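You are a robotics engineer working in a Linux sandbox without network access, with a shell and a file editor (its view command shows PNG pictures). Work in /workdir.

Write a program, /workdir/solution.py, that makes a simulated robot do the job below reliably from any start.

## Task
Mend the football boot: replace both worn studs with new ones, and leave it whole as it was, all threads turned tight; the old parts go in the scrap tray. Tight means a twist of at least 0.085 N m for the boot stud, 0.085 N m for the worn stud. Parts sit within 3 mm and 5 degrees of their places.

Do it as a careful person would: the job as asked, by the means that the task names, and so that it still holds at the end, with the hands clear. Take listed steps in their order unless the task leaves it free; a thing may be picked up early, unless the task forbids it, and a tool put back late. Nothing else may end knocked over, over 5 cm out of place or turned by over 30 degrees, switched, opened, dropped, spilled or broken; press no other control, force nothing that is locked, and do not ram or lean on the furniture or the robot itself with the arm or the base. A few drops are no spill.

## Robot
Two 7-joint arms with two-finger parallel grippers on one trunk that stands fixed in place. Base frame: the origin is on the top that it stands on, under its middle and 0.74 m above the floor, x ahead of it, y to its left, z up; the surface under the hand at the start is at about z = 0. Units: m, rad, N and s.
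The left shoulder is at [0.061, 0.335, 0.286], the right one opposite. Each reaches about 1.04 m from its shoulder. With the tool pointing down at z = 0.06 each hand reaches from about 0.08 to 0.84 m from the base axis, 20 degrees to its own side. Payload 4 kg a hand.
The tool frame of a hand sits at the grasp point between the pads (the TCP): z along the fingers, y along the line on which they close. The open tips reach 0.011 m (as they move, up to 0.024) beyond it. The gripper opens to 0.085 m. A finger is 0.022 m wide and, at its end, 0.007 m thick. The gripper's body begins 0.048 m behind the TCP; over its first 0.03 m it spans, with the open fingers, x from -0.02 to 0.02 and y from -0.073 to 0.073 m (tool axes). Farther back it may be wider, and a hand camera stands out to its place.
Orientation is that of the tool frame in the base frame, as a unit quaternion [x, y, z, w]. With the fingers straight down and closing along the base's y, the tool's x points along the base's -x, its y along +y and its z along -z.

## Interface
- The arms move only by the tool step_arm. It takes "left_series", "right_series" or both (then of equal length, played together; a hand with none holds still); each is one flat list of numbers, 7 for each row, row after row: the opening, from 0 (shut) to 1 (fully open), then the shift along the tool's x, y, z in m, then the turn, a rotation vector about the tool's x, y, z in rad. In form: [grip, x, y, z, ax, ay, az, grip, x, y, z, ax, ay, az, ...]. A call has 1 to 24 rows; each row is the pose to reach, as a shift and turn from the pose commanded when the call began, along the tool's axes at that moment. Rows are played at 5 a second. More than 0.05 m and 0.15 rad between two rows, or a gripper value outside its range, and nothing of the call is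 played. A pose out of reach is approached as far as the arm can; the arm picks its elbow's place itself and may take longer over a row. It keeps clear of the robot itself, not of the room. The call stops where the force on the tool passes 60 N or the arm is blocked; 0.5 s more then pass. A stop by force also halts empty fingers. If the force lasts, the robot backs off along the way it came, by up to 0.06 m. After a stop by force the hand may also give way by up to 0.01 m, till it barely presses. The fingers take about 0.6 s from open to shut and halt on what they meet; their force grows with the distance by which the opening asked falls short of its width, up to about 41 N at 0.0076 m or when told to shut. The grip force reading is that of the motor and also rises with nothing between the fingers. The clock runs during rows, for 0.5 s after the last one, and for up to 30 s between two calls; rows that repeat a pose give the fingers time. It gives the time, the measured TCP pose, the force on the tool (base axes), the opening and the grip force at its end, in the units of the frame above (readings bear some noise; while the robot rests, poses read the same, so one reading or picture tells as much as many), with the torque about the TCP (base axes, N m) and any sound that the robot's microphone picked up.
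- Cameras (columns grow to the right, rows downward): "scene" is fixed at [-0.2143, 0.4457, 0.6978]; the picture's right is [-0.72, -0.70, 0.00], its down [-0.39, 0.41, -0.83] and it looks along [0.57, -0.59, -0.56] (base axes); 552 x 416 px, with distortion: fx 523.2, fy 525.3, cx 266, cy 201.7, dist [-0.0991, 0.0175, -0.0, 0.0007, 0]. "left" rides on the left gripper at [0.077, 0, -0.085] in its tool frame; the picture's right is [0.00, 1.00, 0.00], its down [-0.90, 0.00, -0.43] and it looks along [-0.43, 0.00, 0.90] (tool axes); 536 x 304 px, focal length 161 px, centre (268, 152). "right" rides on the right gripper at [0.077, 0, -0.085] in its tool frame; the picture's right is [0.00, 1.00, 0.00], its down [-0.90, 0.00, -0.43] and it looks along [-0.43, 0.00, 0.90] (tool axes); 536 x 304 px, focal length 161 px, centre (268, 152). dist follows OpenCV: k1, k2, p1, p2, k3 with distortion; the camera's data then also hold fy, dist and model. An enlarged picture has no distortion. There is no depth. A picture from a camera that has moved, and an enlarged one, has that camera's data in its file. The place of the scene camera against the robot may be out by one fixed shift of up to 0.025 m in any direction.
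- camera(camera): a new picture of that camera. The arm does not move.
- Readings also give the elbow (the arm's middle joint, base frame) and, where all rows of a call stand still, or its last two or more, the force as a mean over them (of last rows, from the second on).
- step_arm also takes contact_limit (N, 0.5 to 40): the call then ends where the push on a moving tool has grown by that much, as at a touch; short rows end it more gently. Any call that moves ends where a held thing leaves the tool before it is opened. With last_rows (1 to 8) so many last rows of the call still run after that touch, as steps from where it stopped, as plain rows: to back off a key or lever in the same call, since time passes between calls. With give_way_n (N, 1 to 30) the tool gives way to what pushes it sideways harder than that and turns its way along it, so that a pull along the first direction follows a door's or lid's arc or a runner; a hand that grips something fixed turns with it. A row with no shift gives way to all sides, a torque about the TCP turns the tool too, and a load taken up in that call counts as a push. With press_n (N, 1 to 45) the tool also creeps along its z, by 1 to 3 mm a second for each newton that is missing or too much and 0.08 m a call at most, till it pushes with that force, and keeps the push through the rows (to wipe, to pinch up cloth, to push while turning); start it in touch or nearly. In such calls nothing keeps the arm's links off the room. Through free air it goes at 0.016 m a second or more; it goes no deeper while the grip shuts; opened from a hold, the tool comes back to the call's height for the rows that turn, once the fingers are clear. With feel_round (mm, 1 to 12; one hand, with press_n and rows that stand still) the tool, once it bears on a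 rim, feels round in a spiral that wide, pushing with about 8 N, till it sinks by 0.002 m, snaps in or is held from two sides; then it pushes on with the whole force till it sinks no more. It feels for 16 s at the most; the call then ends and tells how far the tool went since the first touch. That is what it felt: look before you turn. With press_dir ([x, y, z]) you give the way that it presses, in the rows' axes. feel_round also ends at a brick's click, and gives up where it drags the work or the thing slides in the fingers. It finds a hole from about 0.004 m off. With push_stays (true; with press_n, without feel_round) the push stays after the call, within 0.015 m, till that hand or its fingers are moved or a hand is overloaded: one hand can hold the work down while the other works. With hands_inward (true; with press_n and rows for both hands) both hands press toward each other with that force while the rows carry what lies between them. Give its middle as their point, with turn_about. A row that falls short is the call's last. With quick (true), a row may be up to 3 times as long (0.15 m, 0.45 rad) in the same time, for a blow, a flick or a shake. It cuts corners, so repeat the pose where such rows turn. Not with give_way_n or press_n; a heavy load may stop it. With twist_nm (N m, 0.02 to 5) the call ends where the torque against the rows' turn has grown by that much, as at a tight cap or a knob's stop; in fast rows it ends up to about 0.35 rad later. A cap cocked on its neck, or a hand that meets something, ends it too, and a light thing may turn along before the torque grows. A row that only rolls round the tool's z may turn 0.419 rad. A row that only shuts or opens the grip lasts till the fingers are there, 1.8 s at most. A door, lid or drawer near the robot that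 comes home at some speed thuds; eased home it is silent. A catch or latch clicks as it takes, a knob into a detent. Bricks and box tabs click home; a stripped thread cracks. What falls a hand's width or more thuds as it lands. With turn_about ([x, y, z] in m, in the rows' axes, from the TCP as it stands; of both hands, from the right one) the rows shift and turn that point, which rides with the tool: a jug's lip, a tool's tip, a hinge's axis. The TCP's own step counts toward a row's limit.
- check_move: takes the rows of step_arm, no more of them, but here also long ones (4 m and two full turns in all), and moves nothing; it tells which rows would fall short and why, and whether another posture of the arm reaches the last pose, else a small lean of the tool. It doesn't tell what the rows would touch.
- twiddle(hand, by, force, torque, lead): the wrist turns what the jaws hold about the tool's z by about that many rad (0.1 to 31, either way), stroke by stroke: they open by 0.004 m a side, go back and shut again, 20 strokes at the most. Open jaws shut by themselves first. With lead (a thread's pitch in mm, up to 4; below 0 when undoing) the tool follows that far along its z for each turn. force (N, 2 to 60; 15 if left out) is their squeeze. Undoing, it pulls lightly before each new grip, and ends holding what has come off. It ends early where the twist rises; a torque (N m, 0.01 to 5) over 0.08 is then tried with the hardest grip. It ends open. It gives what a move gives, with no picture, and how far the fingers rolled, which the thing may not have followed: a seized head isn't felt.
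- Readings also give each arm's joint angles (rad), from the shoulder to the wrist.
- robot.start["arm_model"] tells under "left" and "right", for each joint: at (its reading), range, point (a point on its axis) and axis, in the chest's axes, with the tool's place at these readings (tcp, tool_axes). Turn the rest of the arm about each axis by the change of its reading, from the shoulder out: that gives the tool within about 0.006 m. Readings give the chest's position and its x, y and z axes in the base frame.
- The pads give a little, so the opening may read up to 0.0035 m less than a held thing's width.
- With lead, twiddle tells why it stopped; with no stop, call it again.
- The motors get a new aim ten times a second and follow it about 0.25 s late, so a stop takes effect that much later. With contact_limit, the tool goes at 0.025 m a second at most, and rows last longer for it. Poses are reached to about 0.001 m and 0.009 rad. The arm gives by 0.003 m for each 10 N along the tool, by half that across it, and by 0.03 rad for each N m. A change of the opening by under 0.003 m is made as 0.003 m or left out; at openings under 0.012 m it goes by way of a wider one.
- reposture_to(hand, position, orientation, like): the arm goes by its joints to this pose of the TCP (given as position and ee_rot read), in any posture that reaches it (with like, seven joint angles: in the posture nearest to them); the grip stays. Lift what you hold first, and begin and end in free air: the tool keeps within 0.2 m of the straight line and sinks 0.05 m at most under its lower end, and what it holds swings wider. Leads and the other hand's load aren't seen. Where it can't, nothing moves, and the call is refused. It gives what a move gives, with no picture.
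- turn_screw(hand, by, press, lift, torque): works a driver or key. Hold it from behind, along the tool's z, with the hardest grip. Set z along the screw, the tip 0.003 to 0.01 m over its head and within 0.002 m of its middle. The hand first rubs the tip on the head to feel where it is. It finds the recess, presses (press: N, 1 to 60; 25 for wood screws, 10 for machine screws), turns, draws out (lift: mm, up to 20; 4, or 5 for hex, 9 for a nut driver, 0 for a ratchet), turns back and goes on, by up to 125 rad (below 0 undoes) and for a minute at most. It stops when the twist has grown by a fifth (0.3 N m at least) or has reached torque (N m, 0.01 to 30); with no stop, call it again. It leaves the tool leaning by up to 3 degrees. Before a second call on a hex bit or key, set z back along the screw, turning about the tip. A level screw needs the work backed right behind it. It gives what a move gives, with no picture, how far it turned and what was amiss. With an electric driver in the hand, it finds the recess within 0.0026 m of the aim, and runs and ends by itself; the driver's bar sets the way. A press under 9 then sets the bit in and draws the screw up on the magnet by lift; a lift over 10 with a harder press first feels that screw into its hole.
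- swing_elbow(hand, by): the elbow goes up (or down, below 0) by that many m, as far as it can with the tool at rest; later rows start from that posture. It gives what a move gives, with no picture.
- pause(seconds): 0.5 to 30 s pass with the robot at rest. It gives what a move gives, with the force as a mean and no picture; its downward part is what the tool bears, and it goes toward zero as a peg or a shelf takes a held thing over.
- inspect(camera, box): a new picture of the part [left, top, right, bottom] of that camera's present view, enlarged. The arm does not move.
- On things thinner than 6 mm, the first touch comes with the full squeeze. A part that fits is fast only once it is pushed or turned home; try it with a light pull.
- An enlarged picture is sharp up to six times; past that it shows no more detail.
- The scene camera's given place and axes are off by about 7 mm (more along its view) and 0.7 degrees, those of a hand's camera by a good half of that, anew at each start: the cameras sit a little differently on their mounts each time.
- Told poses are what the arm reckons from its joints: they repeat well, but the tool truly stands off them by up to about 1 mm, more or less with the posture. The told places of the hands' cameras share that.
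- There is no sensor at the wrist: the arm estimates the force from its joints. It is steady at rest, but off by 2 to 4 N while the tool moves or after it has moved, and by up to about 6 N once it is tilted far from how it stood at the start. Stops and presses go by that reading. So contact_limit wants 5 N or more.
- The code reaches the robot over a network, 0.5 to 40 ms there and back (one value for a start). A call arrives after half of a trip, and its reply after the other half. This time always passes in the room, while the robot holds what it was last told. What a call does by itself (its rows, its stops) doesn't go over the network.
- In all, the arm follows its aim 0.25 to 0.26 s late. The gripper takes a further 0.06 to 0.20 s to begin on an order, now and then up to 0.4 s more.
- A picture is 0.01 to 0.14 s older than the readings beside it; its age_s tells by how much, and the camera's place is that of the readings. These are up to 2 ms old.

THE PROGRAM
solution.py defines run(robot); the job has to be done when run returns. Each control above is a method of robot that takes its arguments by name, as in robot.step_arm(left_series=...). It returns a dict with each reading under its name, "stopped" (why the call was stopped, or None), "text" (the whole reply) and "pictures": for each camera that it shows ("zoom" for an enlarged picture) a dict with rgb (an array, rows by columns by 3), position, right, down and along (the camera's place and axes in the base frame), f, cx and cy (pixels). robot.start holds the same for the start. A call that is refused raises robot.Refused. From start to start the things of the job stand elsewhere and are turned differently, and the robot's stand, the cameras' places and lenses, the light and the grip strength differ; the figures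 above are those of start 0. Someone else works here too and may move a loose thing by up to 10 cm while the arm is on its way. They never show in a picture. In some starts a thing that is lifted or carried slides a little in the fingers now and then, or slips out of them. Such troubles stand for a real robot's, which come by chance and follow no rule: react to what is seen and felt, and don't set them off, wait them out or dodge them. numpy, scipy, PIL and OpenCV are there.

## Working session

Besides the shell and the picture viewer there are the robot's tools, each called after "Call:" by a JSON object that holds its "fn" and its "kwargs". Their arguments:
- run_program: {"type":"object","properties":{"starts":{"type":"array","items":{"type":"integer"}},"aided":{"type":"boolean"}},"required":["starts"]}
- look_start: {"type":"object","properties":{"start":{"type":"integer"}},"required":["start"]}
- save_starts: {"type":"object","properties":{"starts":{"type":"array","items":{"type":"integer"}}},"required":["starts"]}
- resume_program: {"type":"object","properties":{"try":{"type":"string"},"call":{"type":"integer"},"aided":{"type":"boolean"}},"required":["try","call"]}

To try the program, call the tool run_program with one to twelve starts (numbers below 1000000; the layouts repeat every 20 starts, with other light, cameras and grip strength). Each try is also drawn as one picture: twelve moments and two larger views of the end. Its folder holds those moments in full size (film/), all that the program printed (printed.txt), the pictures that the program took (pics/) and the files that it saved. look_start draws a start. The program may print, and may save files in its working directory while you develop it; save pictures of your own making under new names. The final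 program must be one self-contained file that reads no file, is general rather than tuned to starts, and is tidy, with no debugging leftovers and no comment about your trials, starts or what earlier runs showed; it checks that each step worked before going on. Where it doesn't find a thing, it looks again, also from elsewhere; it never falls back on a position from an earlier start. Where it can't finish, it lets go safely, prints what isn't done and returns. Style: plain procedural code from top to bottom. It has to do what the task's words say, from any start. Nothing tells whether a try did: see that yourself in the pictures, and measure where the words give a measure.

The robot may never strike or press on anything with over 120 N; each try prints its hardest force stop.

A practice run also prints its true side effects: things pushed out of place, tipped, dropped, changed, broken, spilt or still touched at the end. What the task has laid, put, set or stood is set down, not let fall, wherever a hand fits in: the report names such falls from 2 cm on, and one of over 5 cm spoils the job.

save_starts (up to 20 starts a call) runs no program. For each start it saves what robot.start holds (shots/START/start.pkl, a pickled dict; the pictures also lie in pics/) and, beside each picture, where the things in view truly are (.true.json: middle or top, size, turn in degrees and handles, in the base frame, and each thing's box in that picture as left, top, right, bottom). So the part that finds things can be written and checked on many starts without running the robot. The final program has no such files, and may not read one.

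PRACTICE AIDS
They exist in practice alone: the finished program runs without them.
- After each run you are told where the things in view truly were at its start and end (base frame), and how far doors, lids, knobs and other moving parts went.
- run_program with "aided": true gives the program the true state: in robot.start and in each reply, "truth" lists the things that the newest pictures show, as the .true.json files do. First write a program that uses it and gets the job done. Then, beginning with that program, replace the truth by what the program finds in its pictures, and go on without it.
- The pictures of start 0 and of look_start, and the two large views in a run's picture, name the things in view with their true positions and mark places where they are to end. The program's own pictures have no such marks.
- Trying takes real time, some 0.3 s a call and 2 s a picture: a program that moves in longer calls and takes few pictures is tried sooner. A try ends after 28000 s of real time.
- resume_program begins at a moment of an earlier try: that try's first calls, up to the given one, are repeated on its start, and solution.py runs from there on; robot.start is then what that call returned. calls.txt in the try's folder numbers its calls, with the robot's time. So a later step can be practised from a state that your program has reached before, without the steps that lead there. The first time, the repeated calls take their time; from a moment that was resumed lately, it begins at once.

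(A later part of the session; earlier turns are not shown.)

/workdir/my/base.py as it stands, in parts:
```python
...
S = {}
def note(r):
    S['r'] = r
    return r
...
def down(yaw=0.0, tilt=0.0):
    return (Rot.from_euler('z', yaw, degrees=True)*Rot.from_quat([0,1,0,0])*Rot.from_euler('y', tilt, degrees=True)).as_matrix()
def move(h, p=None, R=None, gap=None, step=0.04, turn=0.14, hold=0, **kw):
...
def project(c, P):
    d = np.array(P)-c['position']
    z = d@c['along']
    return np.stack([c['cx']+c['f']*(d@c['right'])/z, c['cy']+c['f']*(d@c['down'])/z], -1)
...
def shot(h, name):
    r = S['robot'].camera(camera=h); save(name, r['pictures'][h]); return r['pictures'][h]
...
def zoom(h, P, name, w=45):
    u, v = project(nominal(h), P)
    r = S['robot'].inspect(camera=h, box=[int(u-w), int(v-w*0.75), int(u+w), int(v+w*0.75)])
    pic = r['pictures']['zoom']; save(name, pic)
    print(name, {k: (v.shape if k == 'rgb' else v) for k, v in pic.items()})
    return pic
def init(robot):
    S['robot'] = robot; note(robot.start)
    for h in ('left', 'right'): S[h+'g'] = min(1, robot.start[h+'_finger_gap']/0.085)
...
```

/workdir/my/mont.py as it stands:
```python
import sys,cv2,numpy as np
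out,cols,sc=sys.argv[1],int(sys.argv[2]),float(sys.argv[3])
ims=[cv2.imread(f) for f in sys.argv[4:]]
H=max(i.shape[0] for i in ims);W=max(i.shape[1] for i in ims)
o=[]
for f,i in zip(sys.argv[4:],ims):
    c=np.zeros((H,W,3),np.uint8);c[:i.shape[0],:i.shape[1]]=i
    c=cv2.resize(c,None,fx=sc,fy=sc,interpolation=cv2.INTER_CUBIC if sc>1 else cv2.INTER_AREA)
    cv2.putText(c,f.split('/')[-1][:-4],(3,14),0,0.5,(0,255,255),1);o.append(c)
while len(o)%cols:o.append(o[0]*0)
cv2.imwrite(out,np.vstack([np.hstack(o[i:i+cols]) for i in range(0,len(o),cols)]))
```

Call:
{"fn": "run_program", "kwargs": {"starts": [0], "aided": true}}

```text
start 0: the program crashed; ended at 33 s after 18 calls; force stops 0; side effects: none; picture: runs/006_start0/film.png
truly, at the start (base frame, m): boot stud middle [0.409, -0.151, 0.008], turned 122.0 degrees; boot stud middle [0.321, 0.104, 0.13], turned 180.0 degrees; boot stud middle [0.274, -0.028, 0.13], turned 180.0 degrees; boot stud middle [0.33, -0.142, 0.008], turned -92.0 degrees; boot stud middle [0.273, -0.081, 0.13], turned 180.0 degrees; boot stud middle [0.331, -0.081, 0.13], turned 180.0 degrees; worn stud middle [0.283, 0.104, 0.127], turned 180.0 degrees; worn stud middle [0.335, -0.028, 0.127], turned 180.0 degrees; scrap tin top [0.303, 0.198, 0.004], turned -6.0 degrees; stud chart middle [0.554, -0.131, 0.133], turned -88.0 degrees; stud holder middle [0.285, -0.215, 0.011], turned -90.0 degrees; scrap tray middle [0.303, 0.198, 0.014], turned -6.0 degrees
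truly, at the end (base frame, m): boot stud middle [0.409, -0.151, 0.008], turned 122.0 degrees; boot stud middle [0.321, 0.104, 0.13], turned 180.0 degrees; boot stud middle [0.274, -0.028, 0.13], turned 180.0 degrees; boot stud middle [0.33, -0.142, 0.008], turned -92.0 degrees; boot stud middle [0.273, -0.081, 0.13], turned 180.0 degrees; boot stud middle [0.331, -0.081, 0.13], turned 180.0 degrees; worn stud middle [0.283, 0.104, 0.127], turned 180.0 degrees; worn stud middle [0.335, -0.028, 0.127], turned 180.0 degrees; stud holder middle [0.285, -0.215, 0.011], turned -90.0 degrees; scrap tray middle [0.303, 0.198, 0.014], turned -6.0 degrees; stud chart middle [0.554, -0.131, 0.133], turned -88.0 degrees
None []
a2 {'position': array([0.3305, 0.2294, 0.3879]), 'right': array([1.    , 0.0046, 0.004 ]), 'down': array([-0.004 , -0.0092,  1.    ]), 'along': array([ 0.0048, -1.    , -0.0092]), 'f': 250.9, 'cx': 269.6, 'cy': 127.8, 'age_s': 0.035, 'rgb': (304, 536, 3)}
a3 {'position': array([0.3305, 0.2294, 0.3879]), 'right': array([1.    , 0.0046, 0.004 ]), 'down': array([-0.004 , -0.0092,  1.    ]), 'along': array([ 0.0048, -1.    , -0.0092]), 'f': 466.0, 'cx': 273.8, 'cy': 199.8, 'age_s': 0.045, 'rgb': (304, 536, 3)}
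move right [ 0.3296 -0.2997  0.3007] err mm [-0.4  0.3  0.7] deg 0.26 gap 0.0852 0.0 F [-1.4, 0.1, 1.3] [-0.09, -0.36, -0.04] None []
move left [0.2997 0.3    0.3001] err mm [-0.3  0.   0.1] deg 0.19 gap 0.0852 0.1 F [1.7, 0.4, -1.2] [-0.3, -0.14, -0.11] None []
move left [0.2999 0.3006 0.1104] err mm [-0.1  0.6  0.4] deg 0.25 gap 0.0852 0.0 F [2.6, 0.7, -1.4] [-0.28, 0.07, -0.14] None []
b0 [-0.682, 0.864, 0.166, 2.199, -0.794, 1.265, 0.028] [0.306, 0.5369, 0.558]
b1 {'position': array([0.3   , 0.4105, 0.0786]), 'right': array([ 1.    , -0.0013, -0.0021]), 'down': array([ 0.002 , -0.0103,  0.9999]), 'along': array([-0.0013, -0.9999, -0.0103]), 'f': 407.7, 'cx': 268.0, 'cy': 162.1, 'age_s': 0.049, 'rgb': (304, 536, 3)}
move left [0.2994 0.3502 0.3006] err mm [-0.6  0.2  0.6] deg 0.28 gap 0.0852 0.1 F [0.6, 0.3, -0.1] [-0.01, 0.16, 0.07] None []
move right [ 0.3005 -0.2996  0.3007] err mm [0.5 0.4 0.7] deg 1.67 gap 0.0852 0.0 F [-0.8, -0.6, 1.4] [-0.11, -0.24, 0.11] None []
move right [ 0.2998 -0.299   0.2915] err mm [ -0.2   1.  181.5] deg 1.67 gap 0.0852 0.0 F [-1.3, -0.6, 1.6] [-0.24, -0.27, 0.03] None []
b2 [-0.796, 1.977, -3.058, 2.122, 0.803, 1.883, 3.067] [0.318, -0.6191, 0.12]
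Traceback (most recent call last):
  File "solution.py", line 80, in run
    sh('right','b2'); zoom('right',[0.3,-0.1,0.07],'b3',80)
                      ~~~~^^^^^^^^^^^^^^^^^^^^^^^^^^^^^^^^^
  File "solution.py", line 43, in zoom
    r = S['robot'].inspect(camera=h, box=[int(u-w), int(v-w*0.75), int(u+w), int(v+w*0.75)])
Refused: -3 is not a number from 0 to 304
```

```bash
cd /workdir; d=$(ls -d runs/* | tail -1); grep -v "^[abc][0-9] {" $d/printed.txt | cut -c1-1500; python3 my/mont.py my/m.png 3 1 $(ls $d/[a-c][0-9].png)
```

```text
move right [ 0.329  -0.12    0.3299] err mm [-1.   0.  -0.1] deg 0.20 gap 0.0296 0.0 F [-1.9, 0.9, 1.6] [-0.06, -0.47, 0.01] None []
move left [0.3303 0.25   0.4005] err mm [0.3 0.  0.5] deg 0.00 gap 0.0852 0.2 F [-0.4, -0.8, 0.3] [0.1, -0.12, 0.03] None []
dt 12.0
  > time: 15.4 | left_position: [0.331, 0.1195, 0.4197] | left_ee_rot: [0.599, 0.601, -0.373, 0.376] | left_force: [1.2, 1.7, -1.4] | left_torque: [-0.54, -0.07, -0.08] | left_finger_gap: 0.0852 | left_gripper_force: 0.2
a0 [-0.265, 0.007, -0.016, 2.068, -1.059, 1.55, -1.014] [0.0612, 0.336, 0.7071]
move right [ 0.3306 -0.1198  0.3299] err mm [ 0.6  0.2 -0.1] deg 0.30 gap 0.0296 0.0 F [-0.3, -0.5, 0.8] [0.13, -0.13, 0.07] None []
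move right [ 0.3296 -0.2997  0.3007] err mm [-0.4  0.3  0.7] deg 0.26 gap 0.0852 0.0 F [-1.4, 0.1, 1.3] [-0.09, -0.36, -0.04] None []
move left [0.2997 0.3    0.3001] err mm [-0.3  0.   0.1] deg 0.19 gap 0.0852 0.1 F [1.7, 0.4, -1.2] [-0.3, -0.14, -0.11] None []
move left [0.2999 0.3006 0.1104] err mm [-0.1  0.6  0.4] deg 0.25 gap 0.0852 0.0 F [2.6, 0.7, -1.4] [-0.28, 0.07, -0.14] None []
b0 [-0.682, 0.864, 0.166, 2.199, -0.794, 1.265, 0.028] [0.306, 0.5369, 0.558]
move left [0.2994 0.3502 0.3006] err mm [-0.6  0.2  0.6] deg 0.28 gap 0.0852 0.1 F [0.6, 0.3, -0.1] [-0.01, 0.16, 0.07] None []
move right [ 0.3005 -0.2996  0.3007] err mm [0.5 0.4 0.7] deg 1.67 gap 0.0852 0.0 F [-0.8, -0.6, 1.4] [-0.11, -0.24, 0.11] None []
move right [ 0.2998 -0.299   0.2915] err mm [ -0.2   1.  181.5] deg 1.67 gap 0.0852 0.0 F [-1.3, -0.6, 1.6] [-0.24, -0.27, 0.03] None []
b2 [-0.796, 1.977, -3.058, 2.122, 0.803, 1.883, 3.067] [0.318, -0.6191, 0.12]
Traceback (most recent call last):
  File "solution.py", line 80, in run
    sh('right','b2'); zoom('right',[0.3,-0.1,0.07],'b3',80)
                      ~~~~^^^^^^^^^^^^^^^^^^^^^^^^^^^^^^^^^
  File "solution.py", line 43, in zoom
    r = S['robot'].inspect(camera=h, box=[int(u-w), int(v-w*0.75), int(u+w), int(v+w*0.75)])
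Refused: -3 is not a number from 0 to 304
```

View /workdir/my/m.png

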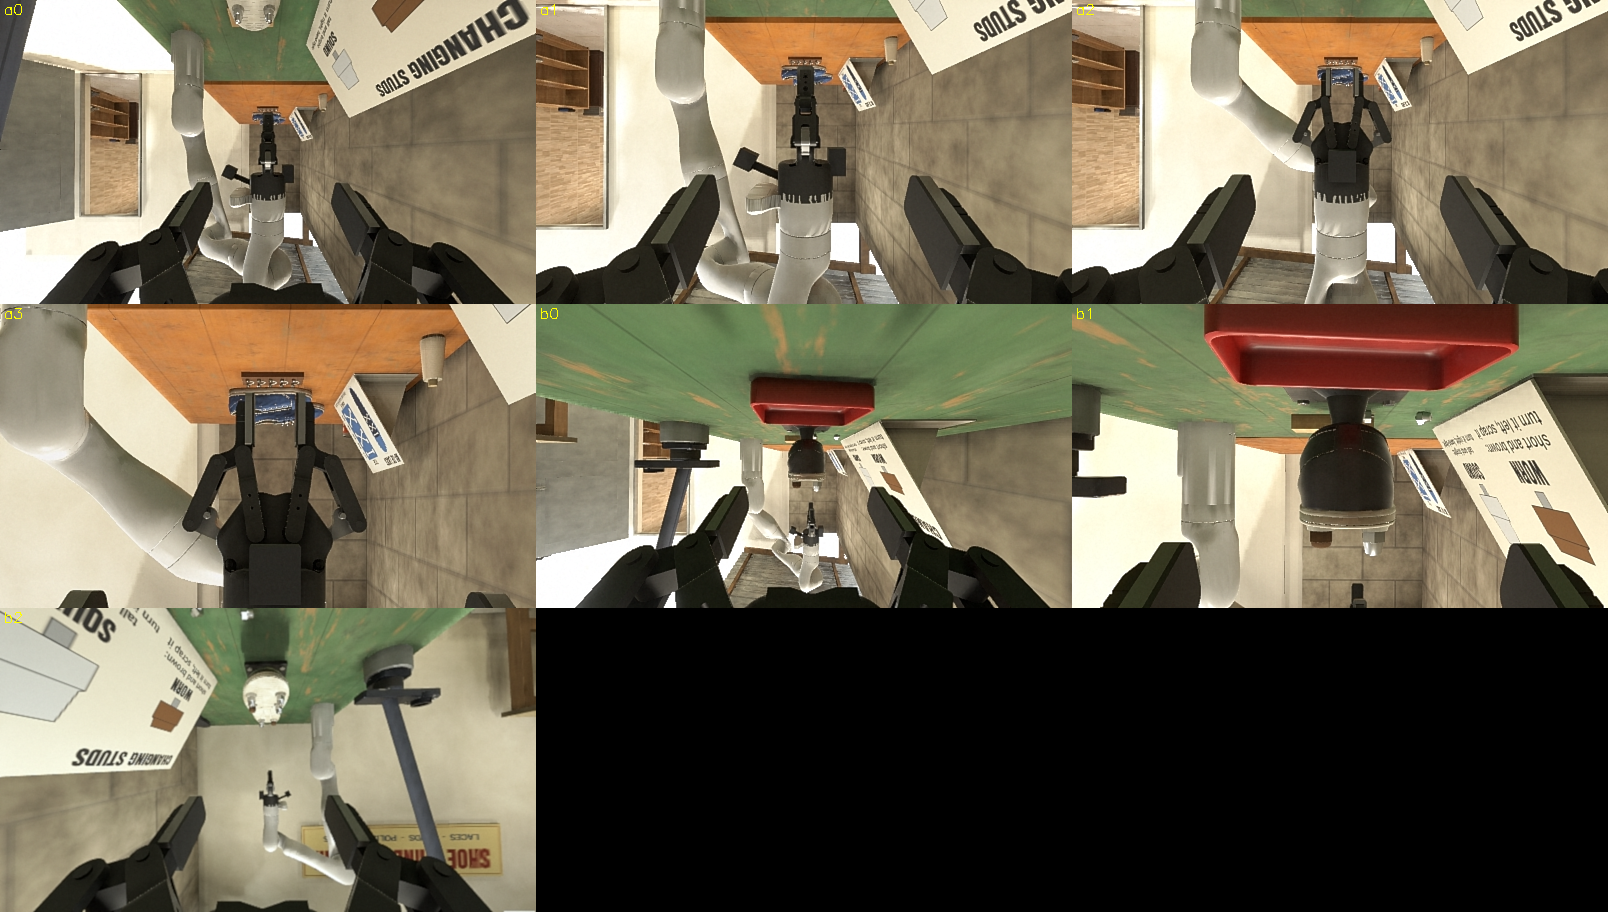

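```bash
cd /workdir; cat > my/kin.py <<'E'
def forward(q, h='right'):
    """Joint points (n, 7, 3), joint axes, TCP and tool axes for joint angles q (n, 7)."""
    m = S['model'][h]
    q = np.atleast_2d(q)
    R = np.tile(np.eye(3), (len(q), 1, 1)); t = np.tile(S['chest'], (len(q), 1))
    pts, axs = [], []
    for i in range(7):
        a, c = np.array(m['axis'][i]), np.array(m['point'][i])
        pts.append(R@c+t); axs.append(R@a)
        J = Rot.from_rotvec(np.outer(q[:, i]-m['at'][i], a/np.linalg.norm(a))).as_matrix()
        R = R@J
        t = pts[-1]-R@c
    return np.stack(pts, 1), np.stack(axs, 1), R@np.array(m['tcp'])+t, R@np.array(m['tool_axes']).T
def inverse(p, R, h='right', seed=None):
    p = np.atleast_2d(p); R = np.reshape(R, (-1, 3, 3))
    m = S['model'][h]
    w = p-0.31*R[:, :, 2]-np.array(m['point'][0])
    q = np.tile([0, 0.4, 0, 1.7, 0, 1.0, 0.0], (len(p), 1))
    q[:, 0] = np.arctan2(w[:, 1], w[:, 0])*m['axis'][0][2]
    for it in range(40):
        P, A, tp, tR = forward(q, h)
        e = np.hstack([p-tp, 0.3*Rot.from_matrix(R@tR.transpose(0, 2, 1)).as_rotvec()])
        J = np.concatenate([np.cross(A, tp[:, None]-P), 0.3*A], 2).transpose(0, 2, 1)
        J[:, :, 2] = 0
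        dq = (J.transpose(0, 2, 1)@np.linalg.solve(J@J.transpose(0, 2, 1)+1e-4*np.eye(6), e[:, :, None]))[:, :, 0]
        q += dq/np.maximum(1, np.abs(dq).max(1, keepdims=True)/0.5)
    q = (q+np.pi) % (2*np.pi)-np.pi
    return q, np.linalg.norm(e, axis=1)
E
python3 - <<'E'
exec(open('/workdir/my/base.py').read());exec(open('/workdir/my/kin.py').read())
d=pickle.load(open('/workdir/shots/0/start.pkl','rb'))
S['model']=d['arm_model'];S['chest']=np.array(d['chest position'])
for q in [[0.183, 0.527, -0.949, 1.773, 0.48, 1.089, 1.838],[-0.796, 1.977, -3.058, 2.122, 0.803, 1.883, 3.067],[0]*7,[0,.4,0,1.7,0,1.04,0],[.5,.4,0,1.7,0,1.04,0]]:
    P,A,p,R=forward(q);print(P[0,[1,3,5]],p,'\n',R[0])
P,A,p,R=forward([0]*7);print(P,A)
for p,R in [([0.33,-0.03,0.15],down(0)),([0.33,-0.03,0.15],down(-90)),([0.33,-0.03,0.15],down(180)),([0.3,-0.3,0.11],down(90,-64)),([0.3,-0.3,0.02],down(-90,60)),([0.11,-0.25,0.02],down(0,0))]:
    print(inverse(p,R))
E
```

```text
[[ 0.0608 -0.3354  0.2859]
 [ 0.265  -0.3003  0.6522]
 [ 0.3355 -0.0289  0.51  ]] [[ 0.3359 -0.028   0.2005]] 
 [[-1.      0.0068  0.0021]
 [ 0.0068  1.      0.0027]
 [-0.002   0.0027 -1.    ]]
[[ 0.056  -0.3338  0.2859]
 [ 0.3174 -0.6192  0.1202]
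 [ 0.2968 -0.5754  0.4309]] [[ 0.2997 -0.299   0.2916]] 
 [[-0.024  -0.9997  0.0096]
 [-0.4497  0.0194  0.893 ]
 [-0.8929  0.0171 -0.45  ]]
[[ 0.0599 -0.3355  0.2859]
 [ 0.0599 -0.3355  0.7067]
 [ 0.0599 -0.329   1.0211]] [[ 0.0599 -0.3287  1.3306]] 
 [[-1.     -0.0001 -0.    ]
 [ 0.0001 -1.      0.    ]
 [-0.      0.      1.    ]]
[[ 0.0599 -0.3355  0.2859]
 [ 0.2238 -0.3355  0.6734]
 [ 0.4951 -0.329   0.5147]] [[ 0.4957 -0.3287  0.2052]] 
 [[ 1.     -0.      0.0016]
 [-0.     -1.     -0.    ]
 [ 0.0016 -0.     -1.    ]]
[[ 0.0624 -0.3348  0.2859]
 [ 0.2063 -0.2563  0.6734]
 [ 0.4413 -0.1205  0.5147]] [[ 0.4417 -0.12    0.2052]] 
 [[ 0.8776  0.4794  0.0014]
 [ 0.4794 -0.8776  0.0008]
 [ 0.0016 -0.     -1.    ]]
[[[ 0.0599 -0.3301  0.1576]
  [ 0.0599 -0.3355  0.2859]
  [ 0.0599 -0.3419  0.4963]
  [ 0.0599 -0.3355  0.7067]
  [ 0.0599 -0.3291  0.9151]
  [ 0.0599 -0.329   1.0211]
  [ 0.0599 -0.3288  1.1885]]] [[[ 0.      0.      1.    ]
  [ 0.      1.      0.    ]
  [ 0.      0.     -1.    ]
  [ 0.0001  1.      0.0001]
  [ 0.      0.     -1.    ]
  [ 0.0002  1.      0.    ]
  [ 0.     -0.     -1.    ]]]
(array([[0.8348, 0.4177, 0.    , 1.8888, 0.    , 0.8351, 2.3068]]), array([0.]))
(array([[0.8346, 0.4176, 0.    , 1.8889, 0.    , 0.8351, 0.7362]]), array([0.]))
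(array([[ 0.8347,  0.4174,  0.    ,  1.8892,  0.    ,  0.8349, -0.8347]]), array([0.]))
(array([[-0.8054,  0.864 ,  0.    ,  2.198 , -0.7408,  1.175 , -0.0597]]), array([0.]))
(array([[-0.7843,  1.0708,  0.    ,  2.1709, -0.8318,  0.9781, -3.0563]]), array([0.]))
(array([[ 0.9982,  1.1432,  0.    , -3.1415, -0.0002, -1.1395,  2.1436]]), array([0.0017]))
```

```bash
cd /workdir; cat >> my/kin.py <<'E'
def rp(h,p,R):
    q,e=inverse(p,R,h)
    t=S['r']['time']; q0=np.array(S['r'][h+'_joint angles'])
    r=note(S['robot'].reposture_to(hand=h,position=[float(v) for v in p],orientation=[float(v) for v in Rot.from_matrix(R).as_quat()],like=[float(v) for v in q[0]]))
    print('rp dt %.1f'%(r['time']-t),'dq',np.abs(q[0]-q0).max(),q[0],r[h+'_joint angles'],(np.array(r[h+'_position'])-p)*1000,r['stopped'])
def init2(robot):
    init(robot); S['model']=robot.start['arm_model']; S['chest']=np.array(robot.start['chest position'])
E
sed -i 's/box=\[int(u-w), int(v-w\*0.75), int(u+w), int(v+w\*0.75)\]/box=[max(0,int(u-w)), max(0,int(v-w*0.567)), min(536,int(u+w)), min(304,int(v+w*0.567))]/; s/^    print(name, {k.*$//' my/base.py
cat > my/e6.py <<'E'
def run(robot):
    init2(robot)
    def sh(h,n):
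        shot(h,n); print(n, S['r'][h+'_joint angles'], S['r'][h+'_elbow'])
    rp('left',[0.15,0.45,0.45],down(-60))
    move('right',[0.33,-0.25,0.35],gap=0.03)
    rp('right',[0.30,-0.30,0.3],down(90,-64))
    move('right',[0.30,-0.30,0.11],down(90,-64))
    sh('right','b2'); zoom('right',[0.3,-0.1,0.07],'b3',80)
    move('right',[0.30,-0.30,0.3],down(90,-64))
    rp('right',[0.2,-0.12,0.35],down(45,-30))
    move('right',[0.17,-0.10,0.12],down(40,-40))
    sh('right','b4'); zoom('right',[0.3,0,0.07],'b5',130)
    move('right',[0.17,-0.10,0.35])
    rp('right',[0.25,-0.12,0.35],down(150,-40))
    move('right',[0.18,-0.12,0.14],down(140,-50))
    sh('right','c0'); zoom('right',[0,0,0.08],'c1',110)
    move('right',[0.2,-0.12,0.35])
    rp('right',[0.25,0.0,0.33],down(-10,0))
    move('right',[0.37,0.0,0.30],down(0,0))
    sh('right','c2'); zoom('right',[0.3,0,0.12],'c3',110)
    move('right',[0.25,0.05,0.30],down(0,0))
    zoom('right',[0.3,0.05,0.0],'c4',80)
    move('right',[0.15,0.0,0.35],down(0,0))
    zoom('right',[0.0,0.0,0.1],'c5',80)
    move('right',[0.3,0.1,0.35],down(0,0))
    sh('right','c6')
    r=robot.check_move(right_series=[1,0,0,0.1,0,0,0, 1,0,0,0.3,0,0,0,1,0,0,0.9,0,0,0]); print(r)
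E
cat my/base.py my/kin.py my/e6.py > solution.py; python3 - <<'E'
exec(open('/workdir/my/base.py').read());exec(open('/workdir/my/kin.py').read())
d=pickle.load(open('/workdir/shots/0/start.pkl','rb'))
S['model']=d['arm_model'];S['chest']=np.array(d['chest position'])
print(inverse([0.15,0.45,0.45],down(-60),'left'))
for p,R in [([0.30,-0.30,0.3],down(90,-64)),([0.2,-0.12,0.35],down(45,-30)),([0.17,-0.10,0.12],down(40,-40)),([0.25,-0.12,0.35],down(150,-40)),([0.18,-0.12,0.14],down(140,-50)),([0.25,0.0,0.33],down(-10,0)),([0.15,0.0,0.35],down(0,0))]:
    print(inverse(p,R))
E
```

```text
(array([[-0.9359, -0.373 ,  0.    ,  1.6808, -0.0001,  1.8339, -1.1584]]), array([0.]))
(array([[-0.8054,  0.3576,  0.    ,  2.1039, -0.6739,  1.6376, -0.4519]]), array([0.]))
(array([[ 1.263 , -0.5151,  0.    ,  2.1942,  0.2755,  1.0063,  2.5701]]), array([0.]))
(array([[ 1.9552,  0.4681,  0.    ,  2.9271,  2.1318,  0.8069, -0.3367]]), array([0.]))
(array([[ 0.2929,  0.2025,  0.    ,  1.7294, -0.4929,  1.7124, -0.7596]]), array([0.]))
(array([[ 0.1849,  0.561 ,  0.    ,  2.3133, -0.7473,  1.0569, -0.2366]]), array([0.]))
(array([[ 1.0449,  0.1732,  0.    ,  1.5924, -0.    ,  1.376 ,  1.9222]]), array([0.]))
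(array([[ 1.3005,  0.0742,  0.    ,  1.6435, -0.    ,  1.4239,  1.8411]]), array([0.]))
```

```bash
cd /workdir; cat > my/e6.py <<'E'
def run(robot):
    init2(robot)
    def sh(h,n):
        shot(h,n); print(n, S['r'][h+'_joint angles'], S['r'][h+'_elbow'])
    rp('left',[0.15,0.45,0.45],down(-60))
    move('right',[0.33,-0.25,0.40],gap=0.03)
    rp('right',[0.32,-0.36,0.33],down(90,-60))
    move('right',[0.32,-0.36,0.11],down(90,-60))
    sh('right','b2'); zoom('right',[0.3,-0.2,0.07],'b3',80)
    move('right',[0.32,-0.36,0.33])
    rp('right',[0.42,-0.1,0.35],down(180,-30))
    move('right',[0.42,-0.1,0.11],down(180,-33))
    sh('right','b4'); zoom('right',[0.3,-0.1,0.07],'b5',150)
    move('right',[0.42,-0.1,0.35])
    rp('right',[0.18,-0.12,0.33],down(150,-40))
    move('right',[0.18,-0.12,0.22],down(150,-45))
    sh('right','c0'); zoom('right',[0,0,0.08],'c1',110)
    move('right',[0.2,-0.12,0.35])
    rp('right',[0.25,-0.1,0.33],down(0,0))
    move('right',[0.377,-0.1,0.30],down(0,0))
    sh('right','c2'); zoom('right',[0.3,-0.1,0.12],'c3',110)
    move('right',[0.25,-0.05,0.30],down(0,0))
    zoom('right',[0.3,-0.05,0.0],'c4',80)
    move('right',[0.10,0.0,0.35],down(0,0))
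    zoom('right',[0.0,0.0,0.1],'c5',80)
    move('right',[0.3,0.1,0.35],down(0,0))
    sh('right','c6')
    r=robot.check_move(right_series=[1,0,0,0.1,0,0,0, 1,0,0,0.3,0,0,0,1,0,0,0.9,0,0,0]); print(r)
E
cat my/base.py my/kin.py my/e6.py > solution.py
```

```text
(no output)
```

Call:
{"fn": "run_program", "kwargs": {"starts": [4], "aided": true}}

```text
start 4: the program ran to its end; ended at 57 s after 28 calls; force stops 0; side effects: none; picture: runs/007_start4/film.png
truly, at the start (base frame, m): boot stud middle [0.165, -0.133, 0.008], turned 100.0 degrees; boot stud middle [0.321, 0.004, 0.13], turned 180.0 degrees; boot stud middle [0.274, -0.128, 0.13], turned 180.0 degrees; boot stud middle [0.221, -0.207, 0.008], turned 136.0 degrees; boot stud middle [0.273, -0.181, 0.13], turned 180.0 degrees; boot stud middle [0.331, -0.181, 0.13], turned 180.0 degrees; worn stud middle [0.283, 0.004, 0.127], turned 180.0 degrees; worn stud middle [0.335, -0.128, 0.127], turned 180.0 degrees; scrap tin top [0.275, 0.145, 0.004], turned -90.0 degrees; stud chart middle [0.625, -0.177, 0.133], turned -86.0 degrees; stud holder middle [0.285, -0.315, 0.011], turned -90.0 degrees; scrap tray middle [0.275, 0.145, 0.014], turned -90.0 degrees
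truly, at the end (base frame, m): boot stud middle [0.165, -0.133, 0.008], turned 100.0 degrees; boot stud middle [0.321, 0.004, 0.13], turned 180.0 degrees; boot stud middle [0.274, -0.128, 0.13], turned 180.0 degrees; boot stud middle [0.221, -0.207, 0.008], turned 136.0 degrees; boot stud middle [0.273, -0.181, 0.13], turned 180.0 degrees; boot stud middle [0.331, -0.181, 0.13], turned 180.0 degrees; worn stud middle [0.283, 0.004, 0.127], turned 180.0 degrees; worn stud middle [0.335, -0.128, 0.127], turned 180.0 degrees; scrap tin top [0.275, 0.145, 0.004], turned -90.0 degrees; scrap tray middle [0.275, 0.145, 0.014], turned -90.0 degrees
 -0.572, 1.306, -0.494] [0.185, -0.296, 0.6859]
move right [ 0.1998 -0.1197  0.351 ] err mm [-0.2  0.3  1. ] deg 0.47 gap 0.0296 0.1 F [-0.5, -0.6, 0.1] [-0.03, -0.34, -0.23] None []
rp dt 9.3 dq 3.000510221252497 [ 0.876  -0.0207  0.      1.8056  0.      1.3567  2.2655] [0.564, -0.01, -0.304, 1.796, -0.007, 1.36, 2.274] [ 0.   0.1 -0.5] None
move right [ 0.377  -0.0995  0.3016] err mm [0.  0.5 1.6] deg 0.49 gap 0.0296 0.1 F [-0.9, -0.9, -1.0] [0.1, -0.01, -0.13] None []
c2 [0.454, 0.222, -0.22, 1.63, 0.056, 1.29, 2.456] [0.1441, -0.295, 0.6969]
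move right [ 0.2483 -0.0513  0.3006] err mm [-1.7 -1.3  0.6] deg 0.40 gap 0.0296 0.0 F [-1.0, 0.0, -1.1] [-0.14, -0.26, 0.01] None []
move right [0.1009 0.0007 0.3499] err mm [ 0.9  0.7 -0.1] deg 0.43 gap 0.0296 0.1 F [-0.1, -0.9, -0.9] [0.14, -0.1, 0.07] None []
move right [0.3013 0.0997 0.3501] err mm [ 1.3 -0.3  0.1] deg 0.53 gap 0.0296 0.1 F [-1.3, -0.2, -1.3] [0.02, -0.25, -0.14] None []
c6 [0.822, 0.476, -0.417, 1.138, 0.187, 1.567, 1.936] [0.1939, -0.1939, 0.6611]
{'stopped': None, 'text': 'every row is in reach', 'every row is in reach': '', 'truth': [{'name': 'boot stud', 'centre': [0.165, -0.133, 0.008], 'size': [0.018, 0.016, 0.022], 'yaw': 100.0, 'tilt': 90, 'foot_top_z': [0.0, 0.016]}, {'name': 'boot stud', 'centre': [0.321, 0.004, 0.13], 'size': [0.018, 0.016, 0.022], 'yaw': 180.0, 'tilt': 0, 'foot_top_z': [0.119, 0.141]}, {'name': 'boot stud', 'centre': [0.274, -0.128, 0.13], 'size': [0.018, 0.016, 0.022], 'yaw': 180.0, 'tilt': 0, 'foot_top_z': [0.119, 0.141]}, {'name': 'boot stud', 'centre': [0.221, -0.207, 0.008], 'size': [0.018, 0.016, 0.022], 'yaw': 136.0, 'tilt': 90, 'foot_top_z': [0.0, 0.016]}, {'name': 'boot stud', 'centre': [0.273, -0.181, 0.13], 'size': [0.018, 0.016, 0.022], 'yaw': 180.0, 'tilt': 0, 'foot_top_z': [0.119, 0.141]}, {'name': 'boot stud', 'centre': [0.331, -0.181, 0.13], 'size': [0.018, 0.016, 0.022], 'yaw': 180.0, 'tilt': 0, 'foot_top_z': [0.119, 0.141]}, {'name': 'worn stud', 'centre': [0.283, 0.004, 0.127], 'size': [0.018, 0.016, 0.017], 'yaw': 180.0, 'tilt': 0, 'foot_top_z': [0.119, 0.136]}, {'name': 'worn stud', 'centre': [0.335, -0.128, 0.127], 'size': [0.018, 0.016, 0.017], 'yaw': 180.0, 'tilt': 0, 'foot_top_z': [0.119, 0.136]}, {'name': 'scrap tin', 'top': [0.275, 0.145, 0.004], 'size': [0.124, 0.094], 'yaw': -90.0}, {'name':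 'scrap tray', 'centre': [0.275, 0.145, 0.014], 'size': [0.13, 0.1, 0.028], 'yaw': -90.0, 'tilt': 0, 'foot_top_z': [0.0, 0.028]}], 'pictures': {}}
```

```bash
cd /workdir; d=$(ls -d runs/* | tail -1); cat $d/printed.txt | cut -c1-1500; python3 my/mont.py my/m.png 3 1 $(ls $d/[a-c][0-9].png)
```

```text
rp dt 11.2 dq 3.6404482881123563 [-0.936  -0.373   0.      1.6798  0.0001  1.835  -1.1584] [-0.965, -0.374, -0.012, 1.681, -0.007, 1.836, -1.14] [-0.1  0.  -0.1] None
move right [ 0.3301 -0.2496  0.4   ] err mm [0.1 0.4 0. ] deg 0.11 gap 0.0296 0.0 F [-0.3, 1.3, -1.9] [-0.16, -0.11, 0.01] None []
rp dt 10.3 dq 3.3530866598612232 [-0.8564  0.3611  0.      1.8779 -0.6182  1.776  -0.5531] [-0.843, 0.361, 0.021, 1.881, -0.621, 1.78, -0.543] [-0.2  0.1  0.1] None
move right [ 0.3193 -0.3607  0.1097] err mm [-0.7 -0.7 -0.3] deg 0.26 gap 0.0296 0.0 F [-0.2, -1.5, 0.8] [-0.23, -0.03, 0.1] None []
b2 [-0.85, 0.836, 0.01, 2.037, -0.641, 1.262, -0.182] [0.262, -0.5679, 0.5681]
move right [ 0.3198 -0.3595  0.3309] err mm [-0.2  0.5  0.9] deg 0.49 gap 0.0296 0.2 F [-1.5, -3.1, -0.4] [0.27, -0.28, -0.27] None []
rp dt 3.9 dq 1.2469218431604296 [ 0.4179  0.6354  0.      0.9558 -0.2278  2.0256 -0.4687] [0.408, 0.634, -0.03, 0.958, -0.211, 2.021, -0.482] [-0.9  0.5 -0.4] None
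move right [ 0.4194 -0.099   0.1099] err mm [-0.6  1.  -0.1] deg 0.44 gap 0.0296 0.0 F [-1.2, -0.2, 0.1] [-0.01, -0.41, -0.17] None []
b4 [0.4, 0.878, -0.01, 1.328, -0.22, 1.478, -0.325] [0.3598, -0.2088, 0.555]
move right [ 0.4205 -0.0997  0.3502] err mm [0.5 0.3 0.2] deg 0.60 gap 0.0296 0.1 F [-2.5, 1.6, -1.7] [-0.24, -0.24, -0.01] None []
rp dt 3.4 dq 1.050542595677478 [ 0.3574  0.0723  0.      1.9545 -0.519   1.6007 -0.7655] [0.288, 0.077, -0.075, 1.953, -0.517, 1.597, -0.77] [-0.1  0.3 -0.4] None
move right [ 0.1796 -0.1211  0.22  ] err mm [-0.4 -1.1  0. ] deg 0.12 gap 0.0296 0.0 F [-2.1, 1.1, -0.3] [-0.01, -0.41, 0.18] None []
c0 [0.307, 0.314, 0.0, 2.162, -0.572, 1.306, -0.494] [0.185, -0.296, 0.6859]
move right [ 0.1998 -0.1197  0.351 ] err mm [-0.2  0.3  1. ] deg 0.47 gap 0.0296 0.1 F [-0.5, -0.6, 0.1] [-0.03, -0.34, -0.23] None []
rp dt 9.3 dq 3.000510221252497 [ 0.876  -0.0207  0.      1.8056  0.      1.3567  2.2655] [0.564, -0.01, -0.304, 1.796, -0.007, 1.36, 2.274] [ 0.   0.1 -0.5] None
move right [ 0.377  -0.0995  0.3016] err mm [0.  0.5 1.6] deg 0.49 gap 0.0296 0.1 F [-0.9, -0.9, -1.0] [0.1, -0.01, -0.13] None []
c2 [0.454, 0.222, -0.22, 1.63, 0.056, 1.29, 2.456] [0.1441, -0.295, 0.6969]
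move right [ 0.2483 -0.0513  0.3006] err mm [-1.7 -1.3  0.6] deg 0.40 gap 0.0296 0.0 F [-1.0, 0.0, -1.1] [-0.14, -0.26, 0.01] None []
move right [0.1009 0.0007 0.3499] err mm [ 0.9  0.7 -0.1] deg 0.43 gap 0.0296 0.1 F [-0.1, -0.9, -0.9] [0.14, -0.1, 0.07] None []
move right [0.3013 0.0997 0.3501] err mm [ 1.3 -0.3  0.1] deg 0.53 gap 0.0296 0.1 F [-1.3, -0.2, -1.3] [0.02, -0.25, -0.14] None []
c6 [0.822, 0.476, -0.417, 1.138, 0.187, 1.567, 1.936] [0.1939, -0.1939, 0.6611]
{'stopped': None, 'text': 'every row is in reach', 'every row is in reach': '', 'truth': [{'name': 'boot stud', 'centre': [0.165, -0.133, 0.008], 'size': [0.018, 0.016, 0.022], 'yaw': 100.0, 'tilt': 90, 'foot_top_z': [0.0, 0.016]}, {'name': 'boot stud', 'centre': [0.321, 0.004, 0.13], 'size': [0.018, 0.016, 0.022], 'yaw': 180.0, 'tilt': 0, 'foot_top_z': [0.119, 0.141]}, {'name': 'boot stud', 'centre': [0.274, -0.128, 0.13], 'size': [0.018, 0.016, 0.022], 'yaw': 180.0, 'tilt': 0, 'foot_top_z': [0.119, 0.141]}, {'name': 'boot stud', 'centre': [0.221, -0.207, 0.008], 'size': [0.018, 0.016, 0.022], 'yaw': 136.0, 'tilt': 90, 'foot_top_z': [0.0, 0.016]}, {'name': 'boot stud', 'centre': [0.273, -0.181, 0.13], 'size': [0.018, 0.016, 0.022], 'yaw': 180.0, 'tilt': 0, 'foot_top_z': [0.119, 0.141]}, {'name': 'boot stud', 'centre': [0.331, -0.181, 0.13], 'size': [0.018, 0.016, 0.022], 'yaw': 180.0, 'tilt': 0, 'foot_top_z': [0.119, 0.141]}, {'name': 'worn stud', 'centre': [0.283, 0.004, 0.127], 'size': [0.018, 0.016, 0.017], 'yaw': 180.0, 'tilt': 0, 'foot_top_z': [0.119, 0.136]}, {'name': 'worn stud', 'centre': [0.335, -0.128, 0.127], 'size': [0.018, 0.016, 0.017], 'yaw': 180.0, 'tilt': 0, 'foot_top_z': [0.119, 0.136]}, {'name': 'scrap tin', 'top': [0.275, 0.145, 0.004], 'size': [0.124, 0.094], 'yaw': -90.0}, {'name':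 'scrap tray', 'centre': [0.275, 0.145, 0.014], 'size': [0.13, 0.1, 0.028], 'yaw': -90.0, 'tilt': 0, 'foot_top_z': [0.0, 0.028]}], 'pictures': {}}
```

View /workdir/my/m.png

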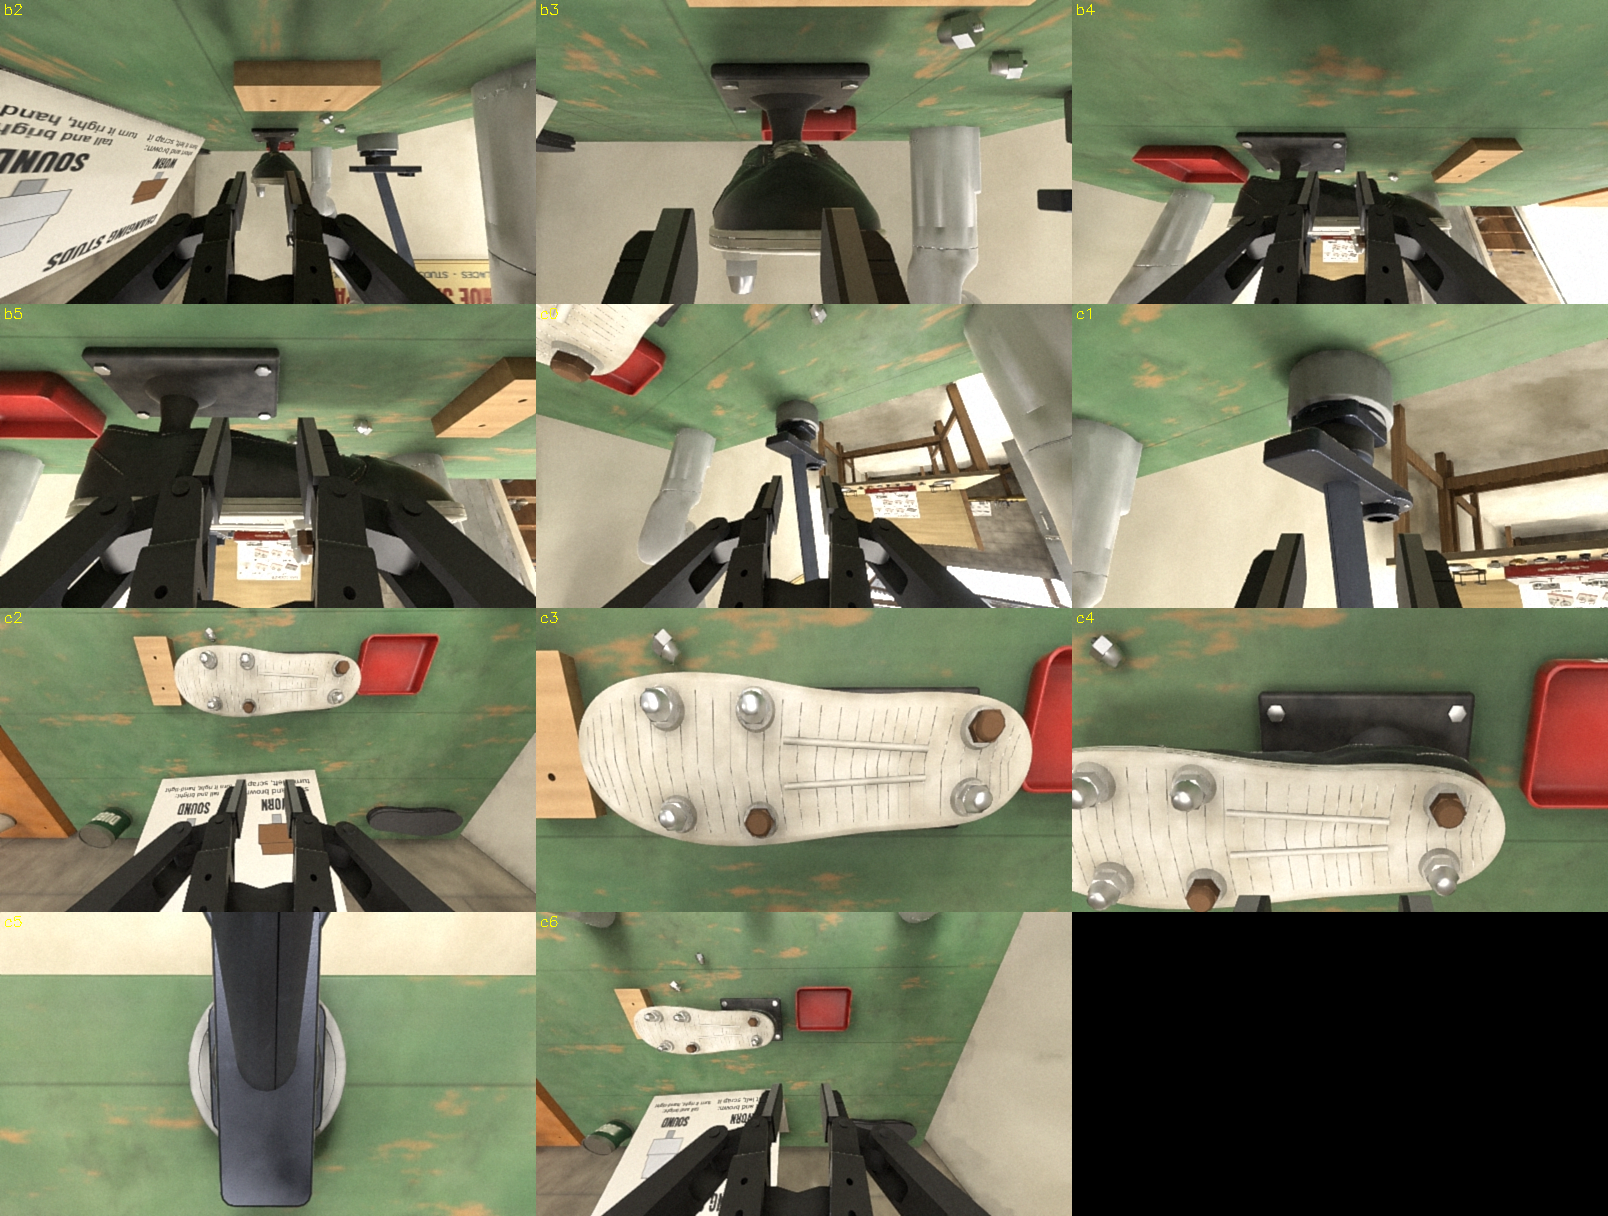

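```bash
cd /workdir; cat > my/meas.py <<'E'
exec(open('/workdir/my/base.py').read())
def load(f): return pickle.load(open(f,'rb'))[0]
def ortho(pic,o,u,v,ur,vr,res=0.0005,grid=0.02,gain=1.0):
    a=np.arange(ur[0],ur[1],res);b=np.arange(vr[1],vr[0],-res)
    P=np.array(o)+a[None,:,None]*np.array(u)+b[:,None,None]*np.array(v)
    uv=project(pic,P).astype(np.float32)
    im=cv2.remap(pic['rgb'],uv[...,0]-.5,uv[...,1]-.5,cv2.INTER_CUBIC)[:,:,::-1]
    im=(255*(im/255.)**gain).astype(np.uint8).copy()
    g=im.copy()
    for x in np.arange(np.ceil(ur[0]/grid)*grid,ur[1],grid):
        k=int((x-ur[0])/res);cv2.line(g,(k,0),(k,len(b)),(0,255,255),1);cv2.putText(im,'%d'%round(x*1000),(k+1,10),0,.33,(0,0,255),1)
    for y in np.arange(np.ceil(vr[0]/grid)*grid,vr[1],grid):
        k=int((vr[1]-y)/res);cv2.line(g,(0,k),(len(a),k),(0,255,255),1);cv2.putText(im,'%d'%round(y*1000),(1,k-1),0,.33,(0,0,255),1)
    return cv2.addWeighted(im,.7,g,.3,0)
def tile(ims,cols,out='my/m.png'):
    H=max(i.shape[0] for i in ims);W=max(i.shape[1] for i in ims);o=[]
    for i in ims:
        c=np.zeros((H,W,3),np.uint8);c[:i.shape[0],:i.shape[1]]=i;o.append(c)
    while len(o)%cols:o.append(o[0]*0)
    cv2.imwrite(out,np.vstack([np.hstack(o[i:i+cols]) for i in range(0,len(o),cols)]))
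E
python3 - <<'E'
exec(open('/workdir/my/meas.py').read())
d='runs/007_start4/';e='runs/006_start0/'
tile([ortho(load(d+'c3.pkl'),[0.3,-0.1,0.118],[0,1,0],[-1,0,0],(-.15,.15),(-.08,.08)),
ortho(load(d+'c4.pkl'),[0.3,-0.1,0.008],[0,1,0],[-1,0,0],(-.15,.15),(-.08,.1),gain=.6),
ortho(load(d+'b5.pkl'),[0.3,-0.1,0],[0,1,0],[0,0,1],(-.15,.15),(-.02,.16),gain=.5),
ortho(load(d+'b5.pkl'),[0.3,-0.1,0.008],[0,1,0],[-1,0,0],(-.15,.15),(-.08,.1),gain=.6),
ortho(load(d+'b3.pkl'),[0.3,-0.18,0],[1,0,0],[0,0,1],(-.15,.15),(-.02,.16),gain=.5),
ortho(load(e+'b1.pkl'),[0.3,0.1,0],[1,0,0],[0,0,1],(-.15,.15),(-.02,.16),gain=.5),
ortho(load(d+'c1.pkl'),[0,0,0],[1,0,0],[0,0,1],(-.15,.15),(-.02,.16),gain=.6),
ortho(load(d+'c5.pkl'),[0,0,0.09],[0,1,0],[-1,0,0],(-.15,.15),(-.1,.08),gain=.6),
ortho(load(e+'a1.pkl'),[0.329,-0.12,0.33],[-1,0,0],[0,0,1],(-.12,.18),(-.04,.3),res=.0009,gain=.6),
ortho(load(e+'a3.pkl'),[0.3306,-0.12,0.33],[1,0,0],[0,0,1],(-.1,.1),(-.03,.13),res=.0004,grid=.01,gain=.5),
ortho(load(e+'b0.pkl'),[0,0,0],[1,0,0],[0,0,1],(-.25,.2),(-.02,.35),res=.001,grid=0.04,gain=.6),
ortho(load(d+'c6.pkl'),[0,0,0],[0,1,0],[1,0,0],(-.8,.8),(-.1,.9),res=.0027,grid=.1),
],3)
E
```

```text
(no output)
```

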